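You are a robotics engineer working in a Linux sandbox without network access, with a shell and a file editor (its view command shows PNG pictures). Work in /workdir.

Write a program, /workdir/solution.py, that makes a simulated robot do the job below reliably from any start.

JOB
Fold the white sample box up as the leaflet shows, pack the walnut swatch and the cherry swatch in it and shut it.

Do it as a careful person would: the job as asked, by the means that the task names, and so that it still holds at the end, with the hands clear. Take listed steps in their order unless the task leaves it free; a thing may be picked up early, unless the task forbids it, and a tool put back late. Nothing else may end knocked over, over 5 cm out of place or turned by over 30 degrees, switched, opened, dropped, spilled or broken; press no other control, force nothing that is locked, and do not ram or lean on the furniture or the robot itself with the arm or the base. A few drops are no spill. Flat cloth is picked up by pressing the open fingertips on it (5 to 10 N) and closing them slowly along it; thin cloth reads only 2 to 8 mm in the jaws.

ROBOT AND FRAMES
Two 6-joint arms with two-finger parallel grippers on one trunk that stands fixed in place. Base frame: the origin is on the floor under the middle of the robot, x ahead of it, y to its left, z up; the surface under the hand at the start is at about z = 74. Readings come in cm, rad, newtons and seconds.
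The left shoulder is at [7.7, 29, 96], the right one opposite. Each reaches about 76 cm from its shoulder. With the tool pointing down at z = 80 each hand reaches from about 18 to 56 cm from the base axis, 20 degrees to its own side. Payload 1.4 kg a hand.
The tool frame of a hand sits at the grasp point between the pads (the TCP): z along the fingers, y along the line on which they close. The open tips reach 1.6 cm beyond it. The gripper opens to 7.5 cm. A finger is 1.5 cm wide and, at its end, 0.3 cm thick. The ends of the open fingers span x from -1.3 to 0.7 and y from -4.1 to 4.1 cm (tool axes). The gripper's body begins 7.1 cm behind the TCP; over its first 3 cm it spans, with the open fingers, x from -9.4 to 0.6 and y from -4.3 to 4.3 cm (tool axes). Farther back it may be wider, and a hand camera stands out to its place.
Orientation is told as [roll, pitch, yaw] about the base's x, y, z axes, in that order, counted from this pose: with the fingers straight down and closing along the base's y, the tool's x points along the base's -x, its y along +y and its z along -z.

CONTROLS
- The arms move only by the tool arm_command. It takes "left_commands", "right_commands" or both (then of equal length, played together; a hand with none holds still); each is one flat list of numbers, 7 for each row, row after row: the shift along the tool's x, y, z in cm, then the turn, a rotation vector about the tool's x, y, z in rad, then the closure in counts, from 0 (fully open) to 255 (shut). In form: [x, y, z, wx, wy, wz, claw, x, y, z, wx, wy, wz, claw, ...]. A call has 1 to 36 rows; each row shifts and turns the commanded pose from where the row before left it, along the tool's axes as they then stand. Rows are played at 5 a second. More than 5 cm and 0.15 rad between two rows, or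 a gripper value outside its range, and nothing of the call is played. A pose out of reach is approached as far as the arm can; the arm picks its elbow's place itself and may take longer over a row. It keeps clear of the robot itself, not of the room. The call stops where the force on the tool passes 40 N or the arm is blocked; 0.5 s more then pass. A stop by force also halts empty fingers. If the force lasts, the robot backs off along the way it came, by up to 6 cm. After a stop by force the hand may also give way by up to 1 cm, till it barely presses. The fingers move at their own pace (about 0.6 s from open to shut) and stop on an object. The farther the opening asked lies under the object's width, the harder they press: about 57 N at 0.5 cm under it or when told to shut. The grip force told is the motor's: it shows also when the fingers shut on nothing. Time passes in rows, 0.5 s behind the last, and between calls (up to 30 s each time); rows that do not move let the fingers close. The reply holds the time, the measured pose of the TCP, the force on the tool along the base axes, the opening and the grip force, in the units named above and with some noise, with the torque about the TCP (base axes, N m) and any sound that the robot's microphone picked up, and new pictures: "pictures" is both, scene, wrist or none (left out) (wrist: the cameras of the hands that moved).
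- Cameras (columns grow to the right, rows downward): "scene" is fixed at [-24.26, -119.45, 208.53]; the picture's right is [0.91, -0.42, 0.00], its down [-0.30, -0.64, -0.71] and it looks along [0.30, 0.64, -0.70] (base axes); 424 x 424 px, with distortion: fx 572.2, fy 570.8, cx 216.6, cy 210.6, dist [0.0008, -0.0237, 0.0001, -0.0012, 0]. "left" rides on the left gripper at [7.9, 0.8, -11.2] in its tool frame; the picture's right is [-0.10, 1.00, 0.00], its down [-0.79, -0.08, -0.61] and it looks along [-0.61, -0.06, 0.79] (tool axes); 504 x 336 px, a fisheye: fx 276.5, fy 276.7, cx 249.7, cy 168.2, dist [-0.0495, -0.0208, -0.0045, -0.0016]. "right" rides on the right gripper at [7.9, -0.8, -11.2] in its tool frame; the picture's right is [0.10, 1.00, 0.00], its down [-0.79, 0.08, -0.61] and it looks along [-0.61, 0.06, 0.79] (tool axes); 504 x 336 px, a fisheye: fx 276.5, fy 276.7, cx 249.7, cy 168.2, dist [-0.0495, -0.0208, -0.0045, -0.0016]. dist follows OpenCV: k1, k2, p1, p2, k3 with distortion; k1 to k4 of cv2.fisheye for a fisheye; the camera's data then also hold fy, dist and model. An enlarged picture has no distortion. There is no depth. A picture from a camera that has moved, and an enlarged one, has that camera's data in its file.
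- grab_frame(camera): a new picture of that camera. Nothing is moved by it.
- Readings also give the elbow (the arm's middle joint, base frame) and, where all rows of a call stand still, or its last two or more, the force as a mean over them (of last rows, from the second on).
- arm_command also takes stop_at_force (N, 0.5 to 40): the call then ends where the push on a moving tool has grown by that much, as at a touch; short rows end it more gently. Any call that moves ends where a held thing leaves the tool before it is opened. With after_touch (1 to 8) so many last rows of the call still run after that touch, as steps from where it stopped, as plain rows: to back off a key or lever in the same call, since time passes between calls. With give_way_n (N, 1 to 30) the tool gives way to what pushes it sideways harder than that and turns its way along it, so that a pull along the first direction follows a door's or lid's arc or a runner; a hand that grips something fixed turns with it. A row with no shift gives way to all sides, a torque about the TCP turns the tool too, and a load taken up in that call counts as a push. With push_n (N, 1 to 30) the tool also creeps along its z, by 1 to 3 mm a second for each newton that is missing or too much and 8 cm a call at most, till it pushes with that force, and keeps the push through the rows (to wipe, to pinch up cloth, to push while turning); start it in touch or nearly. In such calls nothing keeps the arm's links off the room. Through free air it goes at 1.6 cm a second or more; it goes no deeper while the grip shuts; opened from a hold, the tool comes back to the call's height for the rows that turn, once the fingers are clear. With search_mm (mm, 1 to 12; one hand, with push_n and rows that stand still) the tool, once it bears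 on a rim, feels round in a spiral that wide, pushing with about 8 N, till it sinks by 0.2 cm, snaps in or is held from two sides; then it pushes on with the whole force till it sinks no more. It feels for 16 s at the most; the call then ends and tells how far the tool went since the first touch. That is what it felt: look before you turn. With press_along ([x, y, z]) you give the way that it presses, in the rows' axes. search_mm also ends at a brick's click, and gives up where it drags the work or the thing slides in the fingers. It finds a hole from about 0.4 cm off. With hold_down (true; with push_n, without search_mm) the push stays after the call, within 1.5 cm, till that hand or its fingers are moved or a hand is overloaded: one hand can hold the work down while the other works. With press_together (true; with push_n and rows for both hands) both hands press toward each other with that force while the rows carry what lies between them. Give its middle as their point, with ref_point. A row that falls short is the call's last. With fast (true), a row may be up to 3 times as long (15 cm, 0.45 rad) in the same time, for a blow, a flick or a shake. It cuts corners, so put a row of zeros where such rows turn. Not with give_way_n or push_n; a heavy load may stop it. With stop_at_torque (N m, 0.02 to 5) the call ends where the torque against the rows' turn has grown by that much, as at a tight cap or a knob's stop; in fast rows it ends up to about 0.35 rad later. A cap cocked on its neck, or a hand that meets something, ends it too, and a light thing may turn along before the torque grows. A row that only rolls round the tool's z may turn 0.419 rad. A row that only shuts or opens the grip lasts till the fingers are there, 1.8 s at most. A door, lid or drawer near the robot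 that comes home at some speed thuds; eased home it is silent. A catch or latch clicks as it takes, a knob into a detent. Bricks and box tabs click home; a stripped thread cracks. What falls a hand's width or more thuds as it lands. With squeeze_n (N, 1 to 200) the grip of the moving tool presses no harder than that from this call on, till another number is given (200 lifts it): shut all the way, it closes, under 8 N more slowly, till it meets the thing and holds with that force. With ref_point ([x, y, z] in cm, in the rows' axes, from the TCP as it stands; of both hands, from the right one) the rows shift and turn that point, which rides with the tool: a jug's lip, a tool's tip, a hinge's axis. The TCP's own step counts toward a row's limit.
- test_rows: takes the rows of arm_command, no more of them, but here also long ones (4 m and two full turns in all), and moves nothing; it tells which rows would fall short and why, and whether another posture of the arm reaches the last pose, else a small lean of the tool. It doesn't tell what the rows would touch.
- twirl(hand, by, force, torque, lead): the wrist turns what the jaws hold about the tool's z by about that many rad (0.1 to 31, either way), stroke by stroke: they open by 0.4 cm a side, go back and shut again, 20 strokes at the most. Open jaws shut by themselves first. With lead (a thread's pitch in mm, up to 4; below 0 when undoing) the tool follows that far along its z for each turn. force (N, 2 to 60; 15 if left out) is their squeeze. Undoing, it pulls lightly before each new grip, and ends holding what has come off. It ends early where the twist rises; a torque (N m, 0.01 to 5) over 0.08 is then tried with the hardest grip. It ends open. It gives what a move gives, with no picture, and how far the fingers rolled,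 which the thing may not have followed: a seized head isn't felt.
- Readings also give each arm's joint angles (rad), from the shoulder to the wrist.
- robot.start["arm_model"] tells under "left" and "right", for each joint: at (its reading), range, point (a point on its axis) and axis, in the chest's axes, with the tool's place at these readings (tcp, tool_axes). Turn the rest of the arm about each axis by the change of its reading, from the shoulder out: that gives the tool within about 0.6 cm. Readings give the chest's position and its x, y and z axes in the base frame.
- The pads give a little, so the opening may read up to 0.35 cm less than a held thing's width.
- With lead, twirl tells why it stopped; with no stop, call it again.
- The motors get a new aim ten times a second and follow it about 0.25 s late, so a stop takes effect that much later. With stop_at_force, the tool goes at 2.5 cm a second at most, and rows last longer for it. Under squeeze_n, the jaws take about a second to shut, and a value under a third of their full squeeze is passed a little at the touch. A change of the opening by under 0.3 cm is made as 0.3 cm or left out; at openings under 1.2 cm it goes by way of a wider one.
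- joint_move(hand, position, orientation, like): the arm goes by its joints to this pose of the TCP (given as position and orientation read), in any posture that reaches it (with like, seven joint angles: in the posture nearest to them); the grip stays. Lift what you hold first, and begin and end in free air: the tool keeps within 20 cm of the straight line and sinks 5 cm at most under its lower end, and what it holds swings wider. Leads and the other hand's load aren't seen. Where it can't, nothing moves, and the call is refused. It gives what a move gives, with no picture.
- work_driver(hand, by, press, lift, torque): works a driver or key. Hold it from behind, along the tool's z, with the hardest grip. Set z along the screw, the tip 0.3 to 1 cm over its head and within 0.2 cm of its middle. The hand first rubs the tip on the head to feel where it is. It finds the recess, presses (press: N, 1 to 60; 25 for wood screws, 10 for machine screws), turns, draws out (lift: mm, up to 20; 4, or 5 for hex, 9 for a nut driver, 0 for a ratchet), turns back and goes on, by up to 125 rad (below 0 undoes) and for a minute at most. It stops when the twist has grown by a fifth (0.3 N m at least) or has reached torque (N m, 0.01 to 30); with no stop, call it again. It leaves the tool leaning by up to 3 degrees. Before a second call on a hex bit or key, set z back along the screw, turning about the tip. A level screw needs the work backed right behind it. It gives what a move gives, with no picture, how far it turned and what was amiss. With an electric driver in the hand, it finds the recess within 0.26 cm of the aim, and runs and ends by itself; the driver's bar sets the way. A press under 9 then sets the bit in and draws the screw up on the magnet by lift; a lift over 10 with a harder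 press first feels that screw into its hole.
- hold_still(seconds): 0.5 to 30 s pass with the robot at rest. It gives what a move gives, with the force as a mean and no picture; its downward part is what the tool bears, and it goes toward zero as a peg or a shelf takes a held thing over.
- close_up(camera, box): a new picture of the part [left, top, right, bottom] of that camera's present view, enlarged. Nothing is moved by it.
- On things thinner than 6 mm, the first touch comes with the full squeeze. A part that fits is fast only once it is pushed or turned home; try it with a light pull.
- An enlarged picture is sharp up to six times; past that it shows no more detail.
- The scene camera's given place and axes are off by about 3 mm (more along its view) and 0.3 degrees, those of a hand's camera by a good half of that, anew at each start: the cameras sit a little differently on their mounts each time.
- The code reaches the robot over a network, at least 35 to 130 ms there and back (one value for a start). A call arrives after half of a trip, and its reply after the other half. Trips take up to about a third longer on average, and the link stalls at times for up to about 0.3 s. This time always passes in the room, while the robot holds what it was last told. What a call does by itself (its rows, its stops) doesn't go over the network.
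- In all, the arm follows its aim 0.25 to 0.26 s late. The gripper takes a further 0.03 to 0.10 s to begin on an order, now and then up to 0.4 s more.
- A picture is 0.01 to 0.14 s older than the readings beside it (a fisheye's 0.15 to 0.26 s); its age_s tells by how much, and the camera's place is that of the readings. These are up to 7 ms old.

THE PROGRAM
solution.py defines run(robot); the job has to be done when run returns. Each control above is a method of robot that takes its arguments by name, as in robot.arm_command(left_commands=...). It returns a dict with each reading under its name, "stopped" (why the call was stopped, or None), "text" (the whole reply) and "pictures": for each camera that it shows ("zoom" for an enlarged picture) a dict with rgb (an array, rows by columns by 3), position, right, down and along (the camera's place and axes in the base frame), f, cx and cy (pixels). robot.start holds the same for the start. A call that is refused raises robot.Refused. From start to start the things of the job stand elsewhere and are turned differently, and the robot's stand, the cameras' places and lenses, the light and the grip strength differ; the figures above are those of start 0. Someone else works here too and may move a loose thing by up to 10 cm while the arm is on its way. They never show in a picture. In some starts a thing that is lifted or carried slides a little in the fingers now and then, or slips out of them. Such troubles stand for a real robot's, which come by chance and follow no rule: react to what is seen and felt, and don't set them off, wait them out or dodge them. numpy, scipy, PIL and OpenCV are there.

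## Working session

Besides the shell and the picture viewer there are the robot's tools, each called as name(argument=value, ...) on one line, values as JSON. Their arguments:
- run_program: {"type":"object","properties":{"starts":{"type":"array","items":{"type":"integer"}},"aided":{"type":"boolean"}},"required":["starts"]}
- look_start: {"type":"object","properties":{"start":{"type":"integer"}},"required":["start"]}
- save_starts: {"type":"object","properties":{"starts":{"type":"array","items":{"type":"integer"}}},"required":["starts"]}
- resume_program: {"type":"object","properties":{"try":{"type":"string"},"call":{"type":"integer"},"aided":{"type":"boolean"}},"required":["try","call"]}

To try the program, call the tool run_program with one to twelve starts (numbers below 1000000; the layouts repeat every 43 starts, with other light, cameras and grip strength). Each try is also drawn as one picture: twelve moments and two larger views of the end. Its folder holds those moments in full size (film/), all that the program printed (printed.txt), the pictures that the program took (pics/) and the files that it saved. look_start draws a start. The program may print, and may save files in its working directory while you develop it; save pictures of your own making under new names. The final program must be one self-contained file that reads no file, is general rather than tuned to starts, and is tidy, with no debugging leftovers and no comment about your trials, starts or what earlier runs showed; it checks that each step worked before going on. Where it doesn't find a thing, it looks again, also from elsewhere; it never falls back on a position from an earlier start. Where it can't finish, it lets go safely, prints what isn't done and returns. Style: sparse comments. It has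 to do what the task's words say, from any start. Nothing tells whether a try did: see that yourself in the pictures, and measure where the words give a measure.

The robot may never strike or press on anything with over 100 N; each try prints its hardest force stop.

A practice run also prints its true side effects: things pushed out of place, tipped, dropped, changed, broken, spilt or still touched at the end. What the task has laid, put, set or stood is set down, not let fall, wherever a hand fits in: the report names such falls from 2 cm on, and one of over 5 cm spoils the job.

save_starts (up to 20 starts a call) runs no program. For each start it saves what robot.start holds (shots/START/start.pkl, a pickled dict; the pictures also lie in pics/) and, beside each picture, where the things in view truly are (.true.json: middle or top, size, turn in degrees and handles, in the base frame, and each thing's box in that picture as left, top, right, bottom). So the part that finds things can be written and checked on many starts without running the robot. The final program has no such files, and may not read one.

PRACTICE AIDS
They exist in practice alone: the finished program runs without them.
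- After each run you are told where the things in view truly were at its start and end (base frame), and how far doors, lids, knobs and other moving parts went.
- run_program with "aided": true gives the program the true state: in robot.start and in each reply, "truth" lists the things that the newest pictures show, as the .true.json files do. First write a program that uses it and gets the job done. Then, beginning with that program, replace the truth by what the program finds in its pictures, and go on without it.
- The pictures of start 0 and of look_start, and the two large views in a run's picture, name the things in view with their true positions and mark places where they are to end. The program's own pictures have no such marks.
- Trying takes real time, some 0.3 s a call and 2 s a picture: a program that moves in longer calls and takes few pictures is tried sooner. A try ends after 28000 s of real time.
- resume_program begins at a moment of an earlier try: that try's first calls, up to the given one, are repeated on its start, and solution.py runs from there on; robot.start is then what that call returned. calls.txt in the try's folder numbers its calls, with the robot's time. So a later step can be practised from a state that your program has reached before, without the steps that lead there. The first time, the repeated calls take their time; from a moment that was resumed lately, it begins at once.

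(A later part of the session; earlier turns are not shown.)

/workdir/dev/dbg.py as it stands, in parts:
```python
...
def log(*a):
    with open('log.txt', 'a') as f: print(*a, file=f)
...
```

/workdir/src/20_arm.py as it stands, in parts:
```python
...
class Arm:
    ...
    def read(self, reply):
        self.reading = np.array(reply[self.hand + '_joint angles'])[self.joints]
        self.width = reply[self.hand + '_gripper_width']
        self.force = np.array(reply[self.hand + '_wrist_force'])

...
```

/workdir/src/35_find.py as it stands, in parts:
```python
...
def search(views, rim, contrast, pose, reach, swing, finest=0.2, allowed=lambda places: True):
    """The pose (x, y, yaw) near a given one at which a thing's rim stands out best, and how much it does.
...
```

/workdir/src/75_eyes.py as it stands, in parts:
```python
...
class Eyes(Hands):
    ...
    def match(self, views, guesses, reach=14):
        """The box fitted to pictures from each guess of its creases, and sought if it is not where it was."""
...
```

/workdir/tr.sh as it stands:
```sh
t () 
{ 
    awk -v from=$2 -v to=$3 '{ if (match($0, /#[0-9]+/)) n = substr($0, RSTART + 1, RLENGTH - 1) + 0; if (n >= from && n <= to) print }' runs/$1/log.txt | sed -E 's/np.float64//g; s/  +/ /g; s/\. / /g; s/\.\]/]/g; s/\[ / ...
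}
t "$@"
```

```bash
cd /workdir; sh lg4.sh 077_start50 | cut -c1-190 | tail -32; cat src/70_hands.py
```

```text
#215 TURN_EAR far front ear: right (-1, 26) 1.50
#242 = FFE=84 (37 7 -28)
#242 MOVE [ 37.6 6.86 -28.77] -> [ 41. 6. -15.]
#274 =  (41 6 -17)
#274 TURN_EAR near front ear: right (-1, 26) 1.50
#301 = NFE=90 (41 6 -17)
#313 CARRY_OVER front wall: right (0, -1, 0) 1.46
#339 = FFE=89 front=49 top=30 (41 6 -17)
#339 ROLL_OVER front wall: right (0, -1, 0) 1.18
#375 = inner=70 top=39 (40 5 -17) |top=49/39
#375 ROLL_OVER front wall: right (0, -1, 0) 1.18
#408 = FS=86 top=48 (40 5 -17)
#408 ROLL_OVER front wall: right (0, -1, 0) 1.18
#442 =  (40 5 -17)
#442 MOVE [ 40.85 4.88 -17.84] -> [ 41. 6. -15.]
#449 =  (40 6 -17)
#449 ROLL_OVER front wall: right (-2.2, -1, 0) 0.81
 !! #465 stopped in row 1 (right hand): the held thing left the tool; the commanded pose is now the measured o
#486 = top=43 (40 6 -17)
#486 ROLL_OVER front wall: right (0, -1, 0) 1.18
#519 =  (40 6 -17)
#519 ROLL_OVER front wall: right (-2.2, -1, 14) 0.93
 !! #534 stopped in row 1 (right hand): the held thing left the tool; the commanded pose is now the measured o
 !! #538 stopped in row 2 (right hand): the held thing left the tool; the commanded pose is now the measured o
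 !! #545 stopped in row 5 (right hand): the held thing left the tool; the commanded pose is now the measured o
#558 = top=27 (40 6 -17) |top=45/27 inner=60/71
#558 ROLL_OVER front wall: right (0, -1, 0) 1.18
 !! #574 stopped in row 1 (right hand): the held thing left the tool; the commanded pose is now the measured o
 !! #577 stopped in row 1 (right hand): the held thing left the tool; the commanded pose is now the measured o
#596 =  (40 6 -17) |top=65/27 inner=39/71
GAVE UP in front the front wall would not stay folded  (40 6 -17)
END  (40 6 -17)
# Carrying strokes out

class Hands(Planner):

    def go(self, arm, steps, **options):
        self.move({arm: arm.path(steps)}, touch=any(step.force.any() for step in steps), **options)

    def go_shut(self, arm, steps, **options):
        """The fingers squeeze what they hold, whatever the steps' openings."""
        self.go(arm, [step._replace(width=0.0) for step in steps], **options)

    def near(self, arm, step, within=0.2):
        """Go to a step close by in free air, and learn how the arm sags there."""
        for _ in range(4):
            self.go(arm, [step], wait=1)
            arm.sag += np.clip(arm.solve(step)[0] - arm.q, -0.02, 0.02)
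            self.trace(arm, step, step.at - arm.where(step.point))  # DEV
            if norm(arm.where(step.point) - step.at) < within:
                break

    def reach(self, arm, step, wait=1):
        """Bring a hand to a step through free air; the other hand makes way if it has to."""
        q, other = arm.solve(step)[0], self.other(arm)
        way = np.linspace(arm.q, q, 8)
        if not other.holding and ball_gap(arm.balls(way, step.width), self.other_balls(arm)).min() < 2:
            self.park(other)
        self.travel(arm, q, None if len(arm.load) else step.width, wait)

    def park(self, arm):
        q = arm.ik(np.array([29, 42 * arm.side, 91.0]), down(0))
        if norm(q - arm.q) > 0.1:
            self.travel(arm, q, wait=0)

    def let_go(self, *arms):
        paths = {}
        for arm in arms:
            if arm.holding:
                step, arm.holding = arm.holding._replace(at=arm.where(arm.holding.point)), None
                paths[arm] = [(arm.solve(step.raised(height))[0], None) for height in (0, 0, 2.5)]
        if paths:
            self.play(paths, pace=3)

    def withdraw(self):
        """Let go of everything where it is, setting a carried thing down first, and lift both hands."""
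        for arm in sorted(self.arms.values(), key=lambda arm: -arm.where()[2]):
            here = Step(arm.where(), arm.fk(arm.q)[1], TIP, min(arm.width + 1, OPEN))
            if len(arm.load) and arm.width > 1:
                here = here._replace(at=np.array([*here.at[:2], self.table + 0.3]))
                self.play({arm: [(arm.solve(here)[0], None)]}, pace=1.5, wait=1)
                here = here._replace(at=arm.where())
            arm.holding, arm.load = None, arm.load[:0]
            self.play({arm: [(arm.solve(here)[0], None), (arm.solve(here)[0], here.width)]}, wait=2, squeeze_n=200)
            if here.at[2] < self.table + 9:
                self.play({arm: [(arm.solve(here.raised(self.table + 10 - here.at[2]))[0], None)]}, pace=2, wait=1)
            self.resume(arm)

    def follow(self, strokes, gain=0.7, pace=2.5, tries=1):
        """Take steps one by one, adding to their loads what the last ones turned out to lack.
        With more tries, a step is repeated till the card has given way."""
        extra = {arm: 0 for arm in strokes}
        for steps in zip(*strokes.values()):
            for _ in range(tries):
                self.move({arm: arm.path([step], extra[arm]) for arm, step in zip(strokes, steps)}, pace=pace, touch=True)
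                short = []
                for arm, step in zip(strokes, steps):
                    lag = step.at - arm.where(step.point)
                    self.trace(arm, step, lag)  # DEV
                    short.append(lag @ unit(step.force))
                    if step.force[2] < -6 and lag[2] < 0.5:
                        step = step._replace(at=step.at - lag[2] * Z)
                    extra[arm] = 0.7 * extra[arm] + gain * (arm.solve(step)[0] - arm.q)
                    strain = norm(arm.fk(arm.q + extra[arm])[0] - arm.fk(arm.q)[0])
                    extra[arm] *= 4 / max(strain, 4)
                if short[0] < 0.45:
                    break
            if short[0] > 2.2:
                raise Trouble('the card does not give way')
```

```bash
cd /workdir; bash tr.sh 077_start50 339 442 200 | head -70; grep -n "left the tool" -B3 -A12 src/40_cell.py | head -80
```

```text
 #339 NARROW front [50 32 14] true [49 30 15] eye [-10 -20 25] 827/81 660/334* 575/285*
#339 = t=546 front=49 top=30 inner=15 FS=83 FFE=89 FBE=88 NS=90 NFE=90 NBE=87 (41.1, 5.8, 74.1, -17.0, 0) | est err(0.5 -0.1 -1) 
#339 ROLL_OVER front wall: right (0, -1, 0) merit 1.18 help (('base', 0, 5.5), 25, 0.0, 270, 35, -90)
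 #341 look l 164/83 err(0.4 -0.1 -1) 
 #342 l at [0.3 5.4 0.9] lag [-0.2 0.2 0.1] F [0 0 -1] ff [0 0 0] w0.0 NFE=90 front=49 top=30 inner=15 FS=83 FFE=89 (41.1, 5.8, -17.0)
 #345 look r 271/48 err(0.5 -0.1 -1) 
 #346 r at [-0.2 -13 6.2] lag [0.2 0.2 0.5] F [0 0 1] ff [0 0 0] w6.0 (41.1, 5.8, -17.0)
 #347 r at [0.2 -12.8 6.8] lag [-0.2 0 0 ] F [0 -1 3] ff [0 0 0] w6.0 (41.1, 5.8, -17.0)
 #348 r at [0.2 -12.7 7 ] lag [-0.2 -0.1 -0.3] F [0 0 -0] ff [0 0 0] w6.0 (41.1, 5.8, -17.0)
 #349 r at [0 -12.8 7 ] lag [0 0 -0.3] F [0 1 -2] ff [0 0 0] w6.0 (41.1, 5.8, -17.0)
 #350 r at [0 -8.2 7.3] lag [0 -0.4 0.1] F [0 1 -2] ff [0 1 -1] w6.0 front=70 top=35 (41.1, 5.8, -17.0)
 #351 r at [0 -5.7 6.5] lag [0 0.3 0.2] F [0 1 -3] ff [0 1 -3] w6.0 front=86 top=44 inner=20 (41.1, 5.8, -17.0)
 #352 r at [0 -4.6 5.1] lag [0 0.6 0.1] F [-1 2 -7] ff [0 0 -5] w5.4 front=90 top=61 inner=28 FS=84 FFE=97 (41.1, 5.8, -17.0)
 #353 r at [-0.1 -4.7 4 ] lag [0.1 0.4 0 ] F [-1 3 -8] ff [0 0 -5] w4.6 NFE=92 top=78 inner=31 FS=88 FFE=95 (41.1, 5.8, -17.0)
 #354 r at [0 -3.8 3.1] lag [0 -0.8 0 ] F [0 1 -6] ff [0 1 -5] w4.2 top=90 inner=28 FS=89 FFE=94 (41.1, 5.8, -17.0)
 #355 r at [0 -4.5 2.8] lag [0 -0.7 -0.4] F [0 2 -5] ff [0 2 -4] w3.4 top=97 inner=31 FFE=92 (41.1, 5.8, -17.0)
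 #356 r at [0.1 -8 1.6] lag [-0.1 -0.3 0 ] F [0 1 -11] ff [0 2 -9] w3.4 NFE=91 inner=42 (41.1, 5.8, -17.0)
 #357 r at [0.1 -8.3 0.1] lag [-0.1 0 0.2] F [0 1 -13] ff [0 2 -12] w3.3 inner=55 FFE=90 (41.1, 5.8, -17.0)
 #358 r at [0 -7.9 0.1] lag [0 -0.4 0.4] F [0 1 1] ff [0 2 0] w3.7 NFE=89 front=85 top=58 inner=81 FFE=89 (41.1, 5.8, -17.0)
 #371 NARROW front [52 50 63] true [51 39 70] eye [-8 -8 28] 715/14 702/14 675/17 690/125
 #375 NARROW front [50 49 63] true [51 39 70] eye [4 7 25] 370/26 370/31 369/64 365/30
#375 = t=606 front=51 top=39 inner=70 FS=83 FFE=88 FBE=88 NS=90 NFE=89 NBE=87 (40.5, 5.1, 74.1, -17.0, 0) | est err(0.4 -0.2 -1) top=49/39 inner=63/70
#375 ROLL_OVER front wall: right (0, -1, 0) merit 1.18 help (('base', 0, 5.5), 25, 0.0, 270, 35, -90)
 #377 look l 193/48 err(0.4 -0.1 -1) top=50/39 inner=64/70
 #378 l at [-0.1 4.9 0.8] lag [0.1 0.6 0.2] F [0 1 1] ff [0 0 0] w0.0 front=51 top=39 inner=70 FS=83 FFE=88 (40.5, 5.1, -17.0)
 #379 l at [-0.1 5.6 0.7] lag [0.1 -0.1 0.3] F [-1 2 5] ff [0 0 0] w0.0 (40.5, 5.1, -17.0)
 #382 look r 203/13 err(0.5 -0.0 -1) top=50/39 inner=64/70
 #383 r at [0.1 -12.6 2.4] lag [-0.1 0.3 0.1] F [-1 1 -2] ff [0 0 0] w7.5 (40.5, 5.1, -17.0)
 #384 r at [0.1 -12.3 2.8] lag [-0.1 0 -0.2] F [0 1 -1] ff [0 0 0] w7.5 (40.5, 5.1, -17.0)
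 #385 r at [0 -12.3 2.4] lag [0 0 0.1] F [-1 1 -1] ff [0 0 0] w7.5 (40.5, 5.1, -17.0)
 #386 r at [0 -10.2 2.9] lag [0 -0.2 -0.1] F [0 1 -1] ff [0 1 1] w7.5 front=58 (40.5, 5.1, -17.0)
 #387 r at [-0.1 -9.2 3.4] lag [0.1 -0.4 -0.2] F [0 2 0] ff [0 2 1] w7.5 front=74 inner=68 (40.5, 5.1, -17.0)
 #388 r at [0 -8.7 3.5] lag [0 -0.2 -0.1] F [0 2 -1] ff [0 3 1] w7.5 front=82 (40.5, 5.1, -17.0)
 #389 r at [0 -8.1 3.6] lag [0 -0.1 0 ] F [0 4 -1] ff [0 4 -0] w7.5 NFE=90 front=90 FFE=94 (40.5, 5.1, -17.0)
 #390 r at [-0.1 -4.6 2.4] lag [0.1 0 0.8] F [0 0 -3] ff [0 1 -5] w4.2 front=87 top=54 inner=82 FS=86 FFE=89 (40.5, 5.1, -17.0)
 #391 r at [-0.1 -4.7 2.2] lag [0.1 -0.6 0.2] F [0 0 -1] ff [0 2 -4] w3.6 top=55 inner=83 (40.5, 5.1, -17.0)
 #392 r at [0.1 -8.1 0.1] lag [-0.1 -0.2 1.5] F [0 0 -3] ff [0 2 -9] w3.6 top=59 inner=84 (40.5, 5.1, -17.0)
 #393 r at [0 -8.2 0 ] lag [0 -0.1 0.3] F [0 1 -8] ff [0 2 -12] w3.3 inner=89 (40.5, 5.1, -17.0)
 #394 r at [0 -8.3 0.1] lag [0 0 0.4] F [0 1 5] ff [0 2 0] w3.3 (40.5, 5.1, -17.0)
 #404 NARROW front [53 49 64] true [52 48 68] eye [-8 -9 28] 655/17 651/19 657/19 605/24
 #408 NARROW front [52 52 68] true [52 48 68] eye [4 7 25] 372/26 371/27 372/22 371/33
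#408 = t=658 front=52 top=48 inner=68 FS=86 FFE=86 FBE=88 NS=90 NFE=90 NBE=87 (40.5, 5.1, 74.1, -17.0, 0) | est err(0.3 -0.2 -1) top=52/48
#408 ROLL_OVER front wall: right (0, -1, 0) merit 1.18 help (('base', 0, 5.5), 25, 0.0, 270, 35, -90)
 #410 look l 161/43 err(0.3 -0.1 -1) top=52/48
 #411 l at [-0.1 5.1 0.7] lag [0.2 0.3 0.3] F [0 0 1] ff [0 0 0] w0.0 front=52 top=48 inner=68 FFE=86 (40.5, 5.1, -17.0)
 #412 l at [0.2 5.6 1.1] lag [-0.1 -0.1 -0.1] F [0 1 2] ff [0 0 0] w0.0 (40.5, 5.1, -17.0)
 #415 look r 203/24 err(0.4 -0.0 -1) top=52/48
 #416 r at [-0.2 -12.5 2.2] lag [0.2 0.2 0.4] F [-1 0 1] ff [0 0 0] w7.5 (40.5, 5.1, -17.0)
 #417 r at [0.1 -12.3 2.7] lag [-0.1 0 -0.2] F [0 -1 2] ff [0 0 0] w7.5 (40.5, 5.1, -17.0)
 #418 r at [0.2 -12.2 2.6] lag [-0.2 -0.1 -0.1] F [0 0 -0] ff [0 0 0] w7.5 (40.5, 5.1, -17.0)
 #419 r at [-0.2 -12.4 2.5] lag [0.2 0.2 0 ] F [0 0 0] ff [0 0 0] w7.5 (40.5, 5.1, -17.0)
 #420 r at [0.1 -10.2 3.1] lag [-0.1 -0.2 -0.3] F [0 1 -1] ff [0 1 1] w7.5 front=60 inner=67 FFE=88 (40.5, 5.1, -17.0)
 #421 r at [0.1 -9.2 3.5] lag [-0.1 -0.4 -0.3] F [0 2 -0] ff [0 2 1] w7.5 front=75 top=46 inner=66 FFE=93 (40.5, 5.1, -17.0)
 #422 r at [0.2 -8.5 3.7] lag [-0.2 -0.4 -0.2] F [0 2 -1] ff [0 3 1] w7.5 front=84 FS=84 FFE=91 (40.5, 5.1, -17.0)
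 #423 r at [0.1 -8 3.8] lag [-0.1 -0.1 -0.2] F [0 4 -1] ff [0 4 -0] w7.5 front=90 FFE=94 (40.5, 5.1, -17.0)
 #424 r at [0.2 -4.7 2.2] lag [-0.2 0.1 0.9] F [0 0 -3] ff [0 1 -5] w4.2 front=87 top=54 inner=82 FS=86 FFE=89 (40.5, 5.1, -17.0)
 #425 r at [0 -4.7 2.1] lag [0 -0.5 0.3] F [0 0 -1] ff [0 2 -4] w3.6 inner=84 (40.5, 5.1, -17.0)
 #426 r at [0.1 -8.2 0.3] lag [-0.1 -0.1 1.2] F [0 0 -1] ff [0 2 -9] w3.6 top=59 (40.5, 5.1, -17.0)
 #427 r at [0.1 -8.2 0.1] lag [-0.1 -0.1 0.3] F [0 0 -7] ff [0 2 -12] w3.3 inner=88 (40.5, 5.1, -17.0)
 #428 r at [0 -8.3 0 ] lag [0 0 0.4] F [0 1 6] ff [0 2 0] w3.3 (40.5, 5.1, -17.0)
 #438 NARROW front [53 46 68] true [52 48 68] eye [-8 -9 28] 691/15 647/14 597/17 601/20
 #442 NARROW front [52 48 71] true [52 48 68] eye [4 7 25] 465/39 465/39 547/89 459/55
#442 = t=708 front=52 top=48 inner=68 FS=85 FFE=86 FBE=88 NS=90 NFE=90 NBE=87 (40.5, 5.1, 74.1, -17.0, 0) | est err(0.3 -0.2 -1) 
#442 MOVE [40.85 4.88 -17.84] -> [41 6 -15]
 #442 slide [0.15 1.12 0 ] 3
69-                row, arm.aim, arm.aim_pose = r[i:i + 36][-1]
70-                arm.claw = row[6]
71-            if self.reply['stopped'] or 'out of reach' in self.reply['text']:
72:                stop = re.search(r'row (\d+).*(left the tool|passed its limit)', self.reply['text'])
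73-                holds = {arm: [(arm.aim + arm.offset, None)] for arm in self.arms.values() if arm.holding and arm not in rows}
74-                for arm in self.arms.values() if self.reply['stopped'] else rows:
75-                    arm.aim, arm.aim_pose, arm.adrift = arm.reading, read_pose(self.reply, arm.hand), True
76:                slipped = stop and stop[2] == 'left the tool'
77-                if not (slipped or stop and touch) or any(len(arm.load) for arm in rows):
78-                    return False
79-                if holds and not self.play(holds, pace=1.2, touch=True):
80-                    return False
81-                rest = {arm: [(aim + arm.offset, OPEN * (1 - row[6] / 255)) for row, aim, _ in r[i + int(stop[1]) - 1:]]
82-                        for arm, r in rows.items()}
83-                return self.play(rest, pace if slipped else 1, touch=touch and slipped, **options)
84-        return True
85-
86-    def move(self, paths, **options):
87-        if not self.play(paths, **options):
88-            raise Trouble('an arm was stopped')
```

```bash
cd /workdir; for d in runs/06[5-9]_* runs/07*; do n=$(grep -c "ROLL_OVER" $d/log.txt 2>/dev/null); l=$(grep -c " LOCK " $d/log.txt 2>/dev/null); e=$(grep -c "FINISHED" $d/log.txt 2>/dev/null); echo -n "$(basename $d):$n/$l/$e "; done; echo; cat src/10_blank.py
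```

```text
065_start11:// 066_start11:1/1/0 067_start1:1/1/0 067_start11:4/1/0 067_start2:1/1/0 067_start3:0/0/0 067_start4:1/1/1 067_start9:0/0/0 068_start0:1/1/0 068_start10:1/2/1 068_start12:1/1/0 068_start13:1/1/0 068_start14:1/1/0 068_start15:1/1/0 068_start16:0/0/0 068_start17:5/0/0 068_start5:1/1/0 068_start6:1/1/0 068_start7:1/1/0 068_start8:1/2/0 069_start13:0/0/0 069_start5:0/0/0 070_start13:0/0/1 071_start18:1/1/1 071_start19:2/1/1 071_start20:1/1/1 071_start21:1/1/0 071_start22:1/1/1 071_start23:1/1/1 071_start24:0/0/0 071_start25:1/1/1 071_start26:1/1/1 071_start27:1/1/1 071_start28:1/1/0 071_start29:1/1/1 072_start0:// 073_start25:// 073_start26:// 074_start38:// 075_start11:7/0/0 075_start3:2/1/1 075_start30:2/2/1 075_start31:1/1/1 075_start32:1/1/1 075_start33:1/1/1 075_start34:1/1/1 075_start35:1/1/1 075_start36:1/1/1 075_start37:1/1/1 075_start38:3/1/0 075_start9:1/1/1 076_start39:1/1/1 076_start43:0/0/0 076_start46:1/1/1 076_start48:1/2/1 076_start54:1/1/1 076_start57:1/2/1 076_start62:1/1/1 076_start64:1/1/1 076_start67:1/1/1 076_start71:1/1/1 076_start73:1/1/1 076_start81:1/1/1 077_start44:7/0/0 077_start45:1/1/1 077_start47:1/1/1 077_start49:1/1/1 077_start50:7/0/0 077_start51:1/1/1 077_start53:1/1/1 077_start55:1/1/1 077_start56:1/1/1 077_start58:1/1/1 077_start59:1/1/1 077_start86:1/1/1 
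# The blank

CARD = 0.3


def mirrored(half):
    return half + [(-u, v) for u, v in half[::-1]]


def blank_panels():
    """name: parent, a point of the crease, the way the panel lies from it, its convex outlines."""
    tabs = [[(s * 3.9, -18.18), (s * 7.0, -18.18), (s * 7.2, -17.88), (s * 3.7, -17.88)] for s in (1, -1)]
    panels = {
        'base': (None, (0, 0), (1, 0), [mirrored([(9.65, -8.16), (9.65, 8.17)])]),
        'front': ('base', (0, -8.16), (0, -1), [mirrored([(9.8, -12.86), (9.8, -8.16)])]),
        'top': ('front', (0, -12.86), (0, -1), [mirrored([(9.45, -13.54), (9.45, -12.86)])]),
        'inner': ('top', (0, -13.54), (0, -1), [mirrored([(9.25, -17.88), (9.45, -13.54)])] + tabs),
        'back': ('base', (0, 8.17), (0, 1), [mirrored([(9.65, 8.17), (9.65, 12.87)])]),
        'lid': ('back', (0, 12.87), (0, 1), [mirrored([(9.2, 12.87), (9.2, 28.13)])]),
        'tuck': ('lid', (0, 28.13), (0, 1), [mirrored([(8.7, 28.13), (7.5, 32.0)])])}
    for s, at in ((1, 'far '), (-1, 'near ')):
        for name, parent, crease, way, shape in (
                ('side', 'base', (9.65, 0), (s, 0), [(9.65, -7.82), (14.37, -7.82), (14.37, 7.82), (9.65, 7.82)]),
                ('front ear', at + 'side', (0, -7.82), (0, -1),
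                 [(10.03, -7.82), (10.03, -13.64), (13.22, -13.64), (14.22, -11.6), (14.22, -7.82)]),
                ('back ear', at + 'side', (0, 7.82), (0, 1),
                 [(10.03, 7.82), (14.22, 7.82), (14.22, 11.3), (13.22, 13.3), (10.03, 13.3)]),
                ('wing', 'lid', (9.2, 0), (s, 0),
                 [(9.2, 13.45), (9.95, 13.65), (10.75, 14.15), (11.5, 15.0), (12.3, 16.15), (13.1, 17.8), (13.1, 26.0),
                  (9.2, 27.45)])):
            panels[at + name] = (parent, (s * crease[0], crease[1]), way, [[(s * u, v) for u, v in shape]])
    return panels


def borders(shape):
    """Start, direction, length and outward normal of each side of a convex outline."""
    start = np.array(shape, float)
    step = np.roll(start, -1, 0) - start
    out = unit(step)[:, ::-1] * [1, -1]
    return start, unit(step), norm(step, axis=1), out * np.sign(out[0] @ (start[0] - start.mean(0)))


BLANK = blank_panels()
NAMES = list(BLANK)
PIECES = [(i, *borders(shape)) for i, name in enumerate(NAMES) for shape in BLANK[name][3]]
CREASE = np.array([[*BLANK[name][1], CARD / 2] for name in NAMES])
WAY = np.array([[*BLANK[name][2], 0.0] for name in NAMES])
HINGE = cross(WAY, Z)
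PARENT = [None] + [NAMES.index(BLANK[name][0]) for name in NAMES[1:]]


def carried():
    """[i, j] tells whether panel j swings with the crease of panel i."""
    below = np.eye(len(NAMES), dtype=bool)
    for i in range(len(NAMES) - 1, 0, -1):
        below[PARENT[i]] |= below[i]
    return below


def joined(points):
    return np.any([(points @ out.T - dot(start, out) < 0.02).all(1) for _, start, _, _, out in PIECES], 0)


def outline(step=0.4):
    """Samples along all borders: panel, point, outward normal, and whether the border is a crease."""
    rows = []
    for i, *sides in PIECES:
        for start, way, length, out in zip(*sides):
            n = max(1, int(length / step))
            points = start + ((np.arange(n) + 0.5) / n * length)[:, None] * way
            rows += [[i, *p, CARD / 2, *out, 0, crease] for p, crease in zip(points, joined(points + 0.05 * out))]
    rows = np.array(rows)
    return rows[:, 0].astype(int), rows[:, 1:4], rows[:, 4:7], rows[:, 7] > 0


def prism(i, start, way, length, out):
    """The planes that bound a piece, and which of them are cut edges."""
    cut = ~joined(start + way * length[:, None] / 2 + 0.05 * out)
    return i, np.vstack([np.pad(out, ((0, 0), (0, 1))), Z, -Z]), np.r_[dot(start, out), CARD, 0], np.r_[cut, False, False]


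CARRIED, PRISMS = carried(), [prism(*piece) for piece in PIECES]
PRISMS += [(0, np.vstack([np.eye(3), -np.eye(3)]), np.array([u + 1.8, -7.3, CARD + 0.01, 1.8 - u, 7.7, 0]), np.ones(6, bool))
           for u in (-5.45, 5.45)]  # the slots for the tabs
EDGE_PANEL, EDGE_POINT, EDGE_OUT, EDGE_JOINED = outline()
RIM, EVERY = np.flatnonzero(~EDGE_JOINED)[::3], np.ones(len(NAMES), bool)


class Shape:
    """The blank with its base at (B, c) and its creases at the given angles."""

    def __init__(self, B, c, angles):
        self.R, self.t = np.empty((len(NAMES), 3, 3)), np.empty((len(NAMES), 3))
        self.R[0], self.t[0], self.angles = B, c, angles
        for i in range(1, len(NAMES)):
            j = PARENT[i]
            self.R[i] = self.R[j] @ rv(angles[i] * HINGE[i])
            self.t[i] = self.t[j] + (self.R[j] - self.R[i]) @ CREASE[i]

    def angle(self, name):
        return deg(self.angles[NAMES.index(name)])

    def folded(self, folds):
        angles = [rad(folds[name]) if name in folds else a for name, a in zip(NAMES, self.angles)]
        return Shape(self.R[0], self.t[0], angles)

    def at(self, name, u, v, z=CARD / 2):
        i = NAMES.index(name)
        return self.R[i] @ [u, v, z] + self.t[i]

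    def flat(self):
        """The panels that lie on the table."""
        return [name for name, R, t in zip(NAMES, self.R, self.t) if R[2, 2] > 0.99 and abs(t[2] - self.t[0, 2]) < 2]

    def axes(self, name):
        return self.R[NAMES.index(name)]

    def edge(self, idx, face):
        """Points on one face of the card, and the outward and face normals there."""
        R = self.R[EDGE_PANEL[idx]]
        local = EDGE_POINT[idx] + np.multiply.outer(face, Z) * CARD / 2
        return (np.einsum('nij,nj->ni', R, local) + self.t[EDGE_PANEL[idx]],
                np.einsum('nij,nj->ni', R, EDGE_OUT[idx]), R[:, :, 2])

    def cast(self, eye, rays, panels=EVERY, behind=(np.inf, False)):
        """How far each ray runs till it meets one of these panels, and whether it meets a cut edge there."""
        first, cut = (np.broadcast_to(value, len(rays)).copy() for value in behind)
        for i, normals, offsets, cuts in PRISMS:
            if panels[i]:
                normals = normals @ self.R[i].T
                speed = normals @ rays.T
                reach = (offsets - normals @ (eye - self.t[i]))[:, None] / (speed + 1e-12)
                enter = np.where(speed < 0, reach, 0)
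                last = enter.max(0)
                met = np.flatnonzero((last < np.where(speed < 0, first, reach).min(0)) & (last > 0))
                first[met], cut[met] = last[met], cuts[enter[:, met].argmax(0)]
        return first, cut

    def seen(self, eye, blur=0.006):
        """Border samples that show white card against wood or a cut edge: index, face, and the way to the brown side."""
        idx, face = np.tile(np.arange(len(EDGE_POINT)), 2), np.repeat([1, -1], len(EDGE_POINT))
        P, out, up = self.edge(idx, face)
        ray, distance = unit(P - eye), norm(P - eye, axis=1)
        across = unit(cross(ray, cross(up, out)))
        (a, cut_a), (b, cut_b) = (self.cast(eye, ray + side * blur * across) for side in (1, -1))
        white_a, white_b = np.isfinite(a) & ~cut_a, np.isfinite(b) & ~cut_b
        across *= np.where(white_a, -1, 1)[:, None]
        bare = (face * dot(ray, up) < 0) | (dot(ray, out) < -0.2) & (face * dot(across, up) < 0) & ~EDGE_JOINED[idx]
        keep = bare & (white_a != white_b) & (np.minimum(a, b) > distance - 0.8)
        return idx[keep], face[keep], across[keep]

    def insight(self, eye, target, names):
        """How well the angles of these creases can be told apart by a camera that looks at a point."""
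        idx, face, brown = self.seen(eye, 0.008)
        points = self.edge(idx, face)[0]
        within = unit(points - eye) @ unit(target - eye) > 0.83
        swings = np.array([dot(cross(self.R[i] @ HINGE[i], points - self.R[i] @ CREASE[i] - self.t[i]), brown)
                           * CARRIED[i, EDGE_PANEL[idx]] * within for i in map(NAMES.index, names)])
        return np.linalg.slogdet(20 * np.eye(len(names)) + swings @ swings.T)[1] / len(names)

    def differs(self, other):
        return norm(self.edge(RIM, 0 * RIM)[0] - other.edge(RIM, 0 * RIM)[0], axis=1).max() > 0.9

    def gap(self, balls, skip=()):
        """Least distance from any of the balls to the card."""
        best = np.inf
        for i, start, _, _, out in PIECES:
            if NAMES[i] not in skip:
                p = (balls[..., :3] - self.t[i]) @ self.R[i]
                beside = np.maximum((p[..., :2] @ out.T - dot(start, out)).max(-1), 0)
                best = np.minimum(best, (np.hypot(beside, p[..., 2] - CARD / 2) - CARD / 2 - balls[..., 3]).min(-1))
        return best
```

```bash
cd /workdir; cat dev/dbg.py | head -120; cat > dev/rolls.py <<'EOF'
import sys,re,glob
for d in sorted(sum((glob.glob('/workdir/runs/'+p) for p in sys.argv[1:]),[])):
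    try: L=open(d+'/log.txt').read().splitlines()
    except OSError: continue
    st={}; on=False; out=''
    for l in L:
        if '| est' in l: l0=l.split('| est')[0]
        else: l0=l
        if re.match(r'#\d+ =',l) or re.match(r'\s+#\d+ [lr] at',l):
            st.update({k:int(v) for k,v in re.findall(r'(\w+)=(-?\d+)',l0)})
        f=lambda: '%d/%d/%d'%(st.get('front',0),st.get('top',0),st.get('inner',0))
        if 'ROLL_OVER' in l:
            on=True; out='%s %s S%d,%d: '%(d.split('/')[-1][:3]+'_'+d.split('start')[-1],f(),st.get('FS',0),st.get('NS',0)); seq=[]
        elif on and re.match(r'\s+#\d+ [lr] at',l) and 'ff [ 0.  0.  0.]' not in l and not re.search(r'ff \[\s*-?0\.\s+-?0\.\s+-?0\.\]',l):
            seq.append(f())
        elif on and re.match(r'#\d+ =',l):
            on=False; print(out+' '.join(s.split('/',1)[1] for s in seq[-7:])+' => '+f())
EOF
python3 - '07[1567]_*' < dev/rolls.py
```

```text
import pickle, os, sys, time, io
np.set_printoptions(precision=2, suppress=True, linewidth=170)
SHORT = {'left side': 'near side', 'right side': 'far side', 'left front ear': 'near front ear', 'right front ear': 'far front ear',
         'left back ear': 'near back ear', 'right back ear': 'far back ear', 'front wall': 'front', 'wall top': 'top', 'inner wall': 'inner',
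         'back wall': 'back', 'lid': 'lid', 'lid flap': 'tuck', 'left lid wing': 'near wing', 'right lid wing': 'far wing'}
ABBR = {n: ''.join(w[0] for w in n.split()).upper() if ' ' in n else n for n in NAMES}
def truth(rep): return {t['name'].replace('white sample box ', ''): t for t in rep.get('truth', [])}
def true_angles(rep): return {SHORT[n]: t['now'] for n, t in truth(rep).items() if n in SHORT}
def log(*a):
    with open('log.txt', 'a') as f: print(*a, file=f)
class Counted:
    def __init__(s, robot, n=0): s.r = robot; s.n = n; s.start = robot.start; s.Refused = robot.Refused
    def __getattr__(s, k):
        f = getattr(s.r, k)
        def g(*a, **kw):
            s.n += 1
            try: rep = f(*a, **kw)
            except s.Refused as e: log('   !! #%d REFUSED' % s.n, k, str(e)[:200]); raise
            if k != 'close_up':
                odd = [l for l in rep['text'].split('\n') if not l.startswith(('time_s', 'left_', 'right_', 'chest', 'left joints', 'right joints', 'stops so far', 'head pan'))]
                if odd: log('   !! #%d' % s.n, k, ' | '.join(odd)[:300])
            return rep
        return g
class Pk(pickle.Pickler):
    def persistent_id(s, o):
        if isinstance(o, type) and globals().get(o.__name__) is o and o.__name__ not in ('Counter', 'Rotation'): return o.__name__
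        if isinstance(o, Counted): return 'ROBOT'
class Un(pickle.Unpickler):
    def persistent_load(s, n): return globals().get(n)
def dumps(o): b = io.BytesIO(); Pk(b).dump(o); return b.getvalue()
def load_all(path):
    out = []
    with open(path, 'rb') as f:
        while f.peek(1): out.append(Un(f).load())
    return out
def local(c, p): s = c.box.shape(); return s.R[0].T @ (p - s.t[0])
def draw(view, box):
    box.place(view, box.x); im = view.rgb[..., ::-1].copy(); shape = box.shape()
    idx, P, uv, n = view.borders(shape); off, st = view.edges(uv, n, np.full(len(uv), 2.0))
    for p, s in zip(uv, st): cv2.circle(im, tuple(int(v * 16) for v in p), 14, (0, 200, 0) if s > 0.25 else (0, 0, 255), -1, cv2.LINE_AA, 4)
    return im
def revive(rec):
    """A view from a dumped record."""
    v = View(dict(rec['pic'], rgb=cv2.imdecode(rec['png'], 1)), rec['balls']); v.arm, v.q, v.mount = rec['arm'], rec['q'], rec['mount']; return v
class Dev(Job):
    verbose = 1; T = {}; dump = True
    def take(c, reply):
        Job.take(c, reply); c.T = c.T | true_angles(reply)
    def snap(c, arm, box=WIDE):
        view = Job.snap(c, arm, box); o = c.other(arm); p, R = read_pose(c.reply, arm.hand); M = R @ view.mount[1]
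        view.rec = dict(n=c.robot.n, png=cv2.imencode('.png', view.rgb)[1], arm=deepcopy(arm), q=view.q, mount=view.mount, balls=o.balls(o.q)[len(HAND):], box=deepcopy(c.box), truth=truth(c.reply), T=c.T,
                        pic=dict(f=view.f, cx=view.centre[0], cy=view.centre[1], position=p + R @ view.mount[0], right=M[:, 0], down=M[:, 1], along=M[:, 2]))
        return view
    def save(c, view, **more):
        if c.dump:
            with open('looks.pkl', 'ab') as f: f.write(dumps(view.rec | more))
    def err(c, box):
        t = truth(c.reply).get('white sample box')
        if not t: return '(%.1f %.1f %.0f)' % tuple(box.pose) + ' '.join('%s=%.0f' % (ABBR[k], box.angle(k)) for k in NAMES if abs(box.angle(k)) > 3 and not 86 < box.angle(k) < 94)
        e = box.pose - [*t['centre'][:2], t['yaw']]
        return 'err(%.1f %.1f %.0f) ' % (e[0], e[1], (e[2] + 180) % 360 - 180) + ' '.join('%s=%.0f/%.0f' % (ABBR[k], box.angle(k), v) for k, v in c.T.items() if abs(box.angle(k) - v) > 3)
    def trace_look(c, view, box, guesses):
        c.save(view, guesses=guesses, got=box); name = next(iter(guesses[0]), None)
        log('  #%d look %s %d/%d%s' % (c.robot.n, view.arm.hand[0], box.found, box.missed, '' if sound(box) else ' UNSOUND'), c.err(box))
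    def trace_inspect(c, views, fits, scores, names):
        box = fits[0]; c.save(views[0], got=box, doubts=c.doubts); c.save(views[1], got=box, narrow=True)
        log('  #%d NARROW%s' % (c.robot.n, '' if sound(box) else ' UNSOUND'), ABBR[names[0]], np.round([box.angle(n) for n in names]), 'true', np.round([c.T.get(n, np.nan) for n in names]), 'eye', local(c, views[1].eye).round(),
            ' '.join('%d/%d%s' % (f.found, f.missed, '*' * int(f.shape().differs(box.shape()))) for f in fits[:4]))
    def trace_survey(c, views, pose, merit):
        for v in views: c.save(v, survey=True)
        log('survey', c.box.pose, c.err(c.box), 'z %.2f' % c.table, 'leaflet', pose, '%.2f' % merit, 'table', c.top[0].min(0), c.top[0].max(0), [deg(a.offset).round(1) for a in c.arms.values()])
        for k, t in truth(c.robot.start).items():
            if 'swatch' in k or 'leaflet' in k: log('   true', k, t['centre'], t['yaw'])
    def trace_spot(c, view, pose, merit):
        ts = [t for k, t in truth(c.reply).items() if 'swatch' in k]; t = min(ts, key=lambda t: norm(t['centre'][:2] - pose[:2]), default=None)
        log('  #%d spot' % view.rec['n'], pose, '%.2f' % merit, t and (t['name'][:3], t['centre'], t['yaw'], t['tilt']))
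    def trace_move(c, goal): log('#%d MOVE' % c.robot.n, c.box.pose, '->', goal)
    def trace_trouble(c, e): log('#%d TROUBLE' % c.robot.n, repr(e), c.state())
    def trace_plan(c, name, do, plan):
        log('#%d %s %s: %s %s merit %.2f help %s' % (c.robot.n, do.__name__.upper(), name, plan.arm.hand, plan.option, plan.merit, plan.help))
    def state(c):
        t = truth(c.reply).get('white sample box')
        return 't=%.0f ' % c.reply['time_s'] + ' '.join('%s=%.0f' % (ABBR[k], c.T[k]) for k in NAMES if k in c.T and abs(c.T[k]) > 1.5) + ' ' + str(t and (*t['centre'], t['yaw'], t['tilt']))
    def trace_done(c):
        log('#%d = %s' % (c.robot.n, c.state()), '| est', c.err(c.box))
        if c.dump:
            os.makedirs('st', exist_ok=True); open('st/%d.pkl' % c.robot.n, 'wb').write(dumps({k: v for k, v in c.__dict__.items() if k != 'view'} | {'n': c.robot.n}))
    def trace(c, arm, step, lag):
        if not c.verbose: return
        B = c.box.shape().R[0]; _, _, pts, ax = arm.fk(arm.q); at = arm.where(step.point); W = np.array([70, 130, 100, 10, 10, 10]); t = truth(c.reply).get('white sample box')
        F = np.linalg.lstsq(cross(ax, at - pts) / W[:, None], (arm.aim - arm.reading) * SERVO / W, rcond=None)[0]
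        ch = {k: v for k, v in c.T.items() if abs(v - c.__dict__.setdefault('shown', {}).get(k, 0)) > 1}; c.shown.update(ch)
        log('      #%d %s at %s lag %s F %s ff %s w%.1f' % (c.robot.n, arm.hand[0], local(c, at).round(1), (lag @ B).round(1), (F @ B).round(0), (step.force @ B).round(0), arm.width), ' '.join('%s=%.0f' % (ABBR[k], v) for k, v in ch.items()), t and (*t['centre'][:2], t['yaw']))
    def carry(c, swatch, goals, least):
        log('#%d CARRY' % c.robot.n, swatch.pose, 'shade %.2f' % swatch.shade, '->', goals[0][0] if goals else None); out = Job.carry(c, swatch, goals, least); log('   to', out); return out
    def note(c, swatch): log('   note', swatch.pose, 'shade %.2f' % swatch.shade); Job.note(c, swatch)
    def nudge(c, swatch): log('   NUDGE'); return Job.nudge(c, swatch)
    def find_swatches(c, *a, **k): Job.find_swatches(c, *a, **k); c.trace_done()
    def slide(c, way, angle): log('  #%d slide' % c.robot.n, way, '%.0f' % angle); return Job.slide(c, way, angle)
    def stages(c):
        w = lambda lines, names: lambda: c.work(lines, names)
        return dict(survey=c.survey, clear=lambda: c.clear(-25), inner=w(c.front_chores, ['inner']), sides=w(c.flap_chores, SIDES), ears=lambda: c.finish(c.ear_chores, EARS), front=w(c.front_chores, ['front wall']),
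                    wings=lambda: c.finish(c.flap_chores, WINGS + ['tuck']), back=w(c.lid_chores, ['back wall']), pack=c.pack, lid=w(c.lid_chores, ['lid']))
def restore(path, robot=None, cls=None):
    d = load_all(path)[0]; c = (cls or Dev).__new__(cls or Dev); c.contents = {}; c.__dict__.update(d); c.view = None
    for a in c.arms.values(): a.__dict__.setdefault('sag', 0)
    if robot: c.robot = Counted(robot, d['n']); c.take(robot.start)
    return c
def drive(c, first='survey', last='lid'):
    S = c.stages(); names = list(S); t0 = time.time()
    try:
        for k in names[names.index(first):names.index(last) + 1]: log('== %s (real %.0f s, cpu %.0f s)' % (k, time.time() - t0, time.process_time())); S[k]()
        log('FINISHED', c.state()); print('finished')
    except (Trouble, c.robot.Refused) as e:
        log('GAVE UP in', k, repr(e), c.state()); print('gave up in', k, e); c.withdraw()
    for arm in c.arms.values(): c.park(arm)
    log('END', c.state())
def find_state(robot):
    """The saved state whose last reply is robot.start."""
    import glob
071_18 47/34/16 S85,88: 72/31 79/33 84/33 89/35 76/66 78/72 78/72 => 90/72/107
071_19 49/37/14 S88,88: 79/27 83/28 86/28 81/40 97/46 97/52 97/52 => 52/52/63
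071_19 52/52/63 S89,88: 52/63 52/63 54/77 54/84 63/84 63/88 60/86 => 90/75/104
071_20 50/29/14 S83,87: 61/29 71/31 84/31 96/28 98/46 98/54 96/54 => 90/78/100
071_21 48/31/14 S88,86: 70/29 78/29 86/30 93/30 97/46 97/52 97/52 => 90/76/103
071_22 47/42/16 S88,89: 80/26 86/28 83/34 85/38 98/46 98/53 98/53 => 90/81/98
071_23 51/38/13 S88,88: 82/27 84/30 84/32 97/30 97/50 97/50 97/51 => 90/80/99
071_25 48/42/14 S89,89: 82/23 87/25 92/25 97/35 97/48 97/52 97/52 => 90/77/102
071_26 51/32/16 S91,85: 71/32 85/32 90/30 95/35 98/47 98/55 97/51 => 90/77/102
071_27 49/49/14 S92,91: 87/23 85/28 82/33 91/40 97/54 97/51 97/51 => 90/79/100
071_28 49/33/16 S86,88: 70/30 74/32 81/32 93/34 97/46 97/52 97/52 => 90/77/102
071_29 51/30/15 S85,89: 68/30 77/30 84/32 92/32 98/48 98/54 97/51 => 90/77/102
075_11 50/30/15 S84,90: 36/16 47/22 65/30 76/32 85/32 94/32 98/47 => 52/56/26
075_11 52/56/26 S85,90: 56/26 56/26 32/84 0/116 3/119 44/104 44/104 => 52/31/67
075_11 52/31/67 S85,91: 31/67 31/67 31/94 6/120 41/100 41/100 41/101 => 52/31/69
075_11 52/31/69 S85,91: 31/69 31/69 43/87 46/94 48/96 48/99 48/99 => 52/31/69
075_11 52/31/69 S85,91: 31/69 31/69 27/97 7/121 43/102 42/104 42/104 => 52/31/70
075_11 52/31/70 S85,91: 31/70 31/70 15/105 4/117 4/128 39/106 39/106 => 52/31/70
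075_11 52/31/70 S85,92: 31/70 31/70 26/99 0/124 44/99 44/100 42/100 => 52/29/71
075_3 48/34/14 S88,92: 34/14 34/14 34/14 34/14 34/14 36/24 31/13 => 48/21/12
075_3 48/21/12 S88,92: 68/29 83/29 89/29 97/32 97/46 97/53 97/53 => 90/78/100
075_30 48/44/15 S89,90: 46/15 51/15 68/15 74/15 89/17 91/17 91/17 => 18/50/15
075_30 42/51/16 S90,90: 85/27 82/31 82/33 75/47 94/53 94/53 94/53 => 90/76/103
075_31 48/38/15 S90,89: 80/27 86/27 90/27 97/32 97/45 97/55 97/55 => 90/78/101
075_32 51/36/14 S87,89: 72/27 88/27 93/27 97/31 97/48 97/53 97/53 => 90/79/100
075_33 51/27/18 S84,89: 59/36 71/37 80/37 90/37 98/47 98/53 97/53 => 90/80/99
075_34 50/36/14 S88,89: 77/27 88/28 90/28 97/28 97/49 97/50 97/50 => 90/78/101
075_35 51/37/14 S90,88: 76/27 87/28 91/26 96/32 98/45 98/53 98/53 => 90/78/101
075_36 48/37/15 S89,89: 78/28 83/30 83/33 92/33 98/43 98/52 98/52 => 90/76/103
075_37 51/36/15 S88,92: 76/29 84/30 88/30 97/32 97/44 97/55 97/52 => 90/78/101
075_38 51/33/14 S85,86: 33/14 33/14 33/14 30/13 32/14 40/17 34/13 => 51/33/14
075_38 51/33/14 S85,86: 33/14 33/14 33/14 31/14 34/15 34/16 30/13 => 51/20/12
075_38 51/20/12 S87,86: 63/30 80/31 84/31 93/31 98/43 98/50 98/50 => 90/79/100
075_9 48/38/18 S89,88: 74/29 81/31 84/31 90/33 98/46 98/52 98/52 => 90/78/101
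076_39 48/29/16 S85,86: 60/29 70/34 80/34 96/30 98/47 98/52 98/52 => 90/76/102
076_46 49/33/15 S88,88: 68/27 79/30 89/29 96/29 98/45 98/51 98/51 => 90/77/102
076_48 48/43/15 S87,90: 82/25 86/29 86/29 96/30 98/42 98/54 97/61 => 90/78/101
076_54 50/32/14 S85,91: 64/26 81/29 87/26 96/26 98/42 98/46 98/46 => 90/77/102
076_57 48/47/15 S89,90: 83/21 90/24 96/25 96/35 97/47 97/56 96/52 => 90/78/101
076_62 51/30/14 S84,89: 59/27 76/30 88/28 94/30 98/43 98/53 98/53 => 90/76/103
076_64 51/35/14 S86,91: 70/26 82/27 93/27 97/30 97/48 97/52 97/52 => 90/77/102
076_67 50/30/15 S89,85: 63/29 82/31 88/28 97/32 97/45 97/50 97/50 => 90/77/102
076_71 50/37/14 S88,90: 72/24 88/26 95/26 97/32 97/48 97/53 97/53 => 90/80/99
076_73 48/38/16 S88,90: 70/24 82/28 88/28 96/32 98/43 98/52 98/52 => 90/77/102
076_81 51/34/15 S86,86: 66/27 78/30 83/30 91/32 98/43 98/52 97/52 => 90/80/99
077_44 51/28/14 S83,83: 56/29 59/33 57/54 73/60 80/66 80/66 80/66 => 52/44/62
077_44 52/44/62 S86,88: 44/62 44/62 34/89 6/118 27/114 43/100 43/100 => 52/34/69
077_44 52/34/69 S86,88: 34/69 34/69 34/94 12/117 46/97 46/98 46/98 => 52/34/70
077_44 50/34/70 S86,88: 34/70 34/70 45/90 45/93 48/94 44/102 44/102 => 52/34/71
077_44 52/34/71 S86,88: 34/71 34/71 34/71 34/71 34/71 34/71 34/71 => 52/34/71
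077_44 52/34/71 S86,88: 34/71 34/71 43/86 43/97 48/95 48/99 48/99 => 52/34/71
077_44 52/34/71 S86,88: 34/71 34/71 43/87 44/91 49/94 47/100 47/100 => 52/34/71
077_45 48/35/16 S87,92: 69/27 78/29 86/29 94/29 98/41 98/53 98/53 => 90/77/102
077_47 48/41/16 S88,86: 76/26 81/28 86/28 95/29 97/44 97/51 97/51 => 90/79/100
077_49 49/36/15 S89,87: 70/25 81/28 90/28 97/30 98/43 98/52 98/52 => 90/77/102
077_50 49/30/15 S83,90: 61/28 78/31 90/28 97/31 97/42 97/55 58/81 => 51/39/70
077_50 51/39/70 S83,90: 39/68 39/68 54/82 55/83 59/84 59/89 59/89 => 52/48/68
077_50 52/48/68 S86,90: 46/66 46/66 54/82 54/84 59/84 59/88 59/88 => 52/48/68
077_50 51/48/68 S85,90: 46/65 46/65 24/94 53/92 54/90 54/95 52/95 => 52/43/70
077_50 52/43/70 S83,90: 40/67 40/67 50/86 50/88 54/90 54/93 54/93 => 52/43/70
077_50 52/43/70 S83,90: 39/67 39/67 22/95 -3/120 43/99 42/101 42/106 => 52/27/71
077_50 52/27/71 S83,90: 27/71 27/71 19/99 0/122 39/104 42/104 42/103 => 52/27/71
077_51 50/31/15 S86,85: 62/28 73/31 81/31 90/32 98/41 97/52 97/52 => 90/78/101
077_53 48/40/14 S89,87: 74/23 81/26 90/27 96/32 96/46 96/56 95/53 => 90/77/102
077_55 50/33/14 S89,85: 64/26 73/27 85/27 93/29 98/42 97/54 97/54 => 90/77/102
077_56 47/32/15 S90,86: 66/27 74/29 85/29 94/31 98/41 98/54 97/54 => 90/79/100
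077_58 50/31/14 S85,91: 62/26 79/28 89/27 97/29 98/44 98/52 98/52 => 90/76/102
077_59 47/37/17 S87,88: 75/30 79/31 83/31 89/33 98/43 98/52 98/52 => 90/79/100
077_86 48/33/16 S86,86: 66/28 76/31 86/31 96/31 98/49 98/51 98/51 => 90/79/100
```

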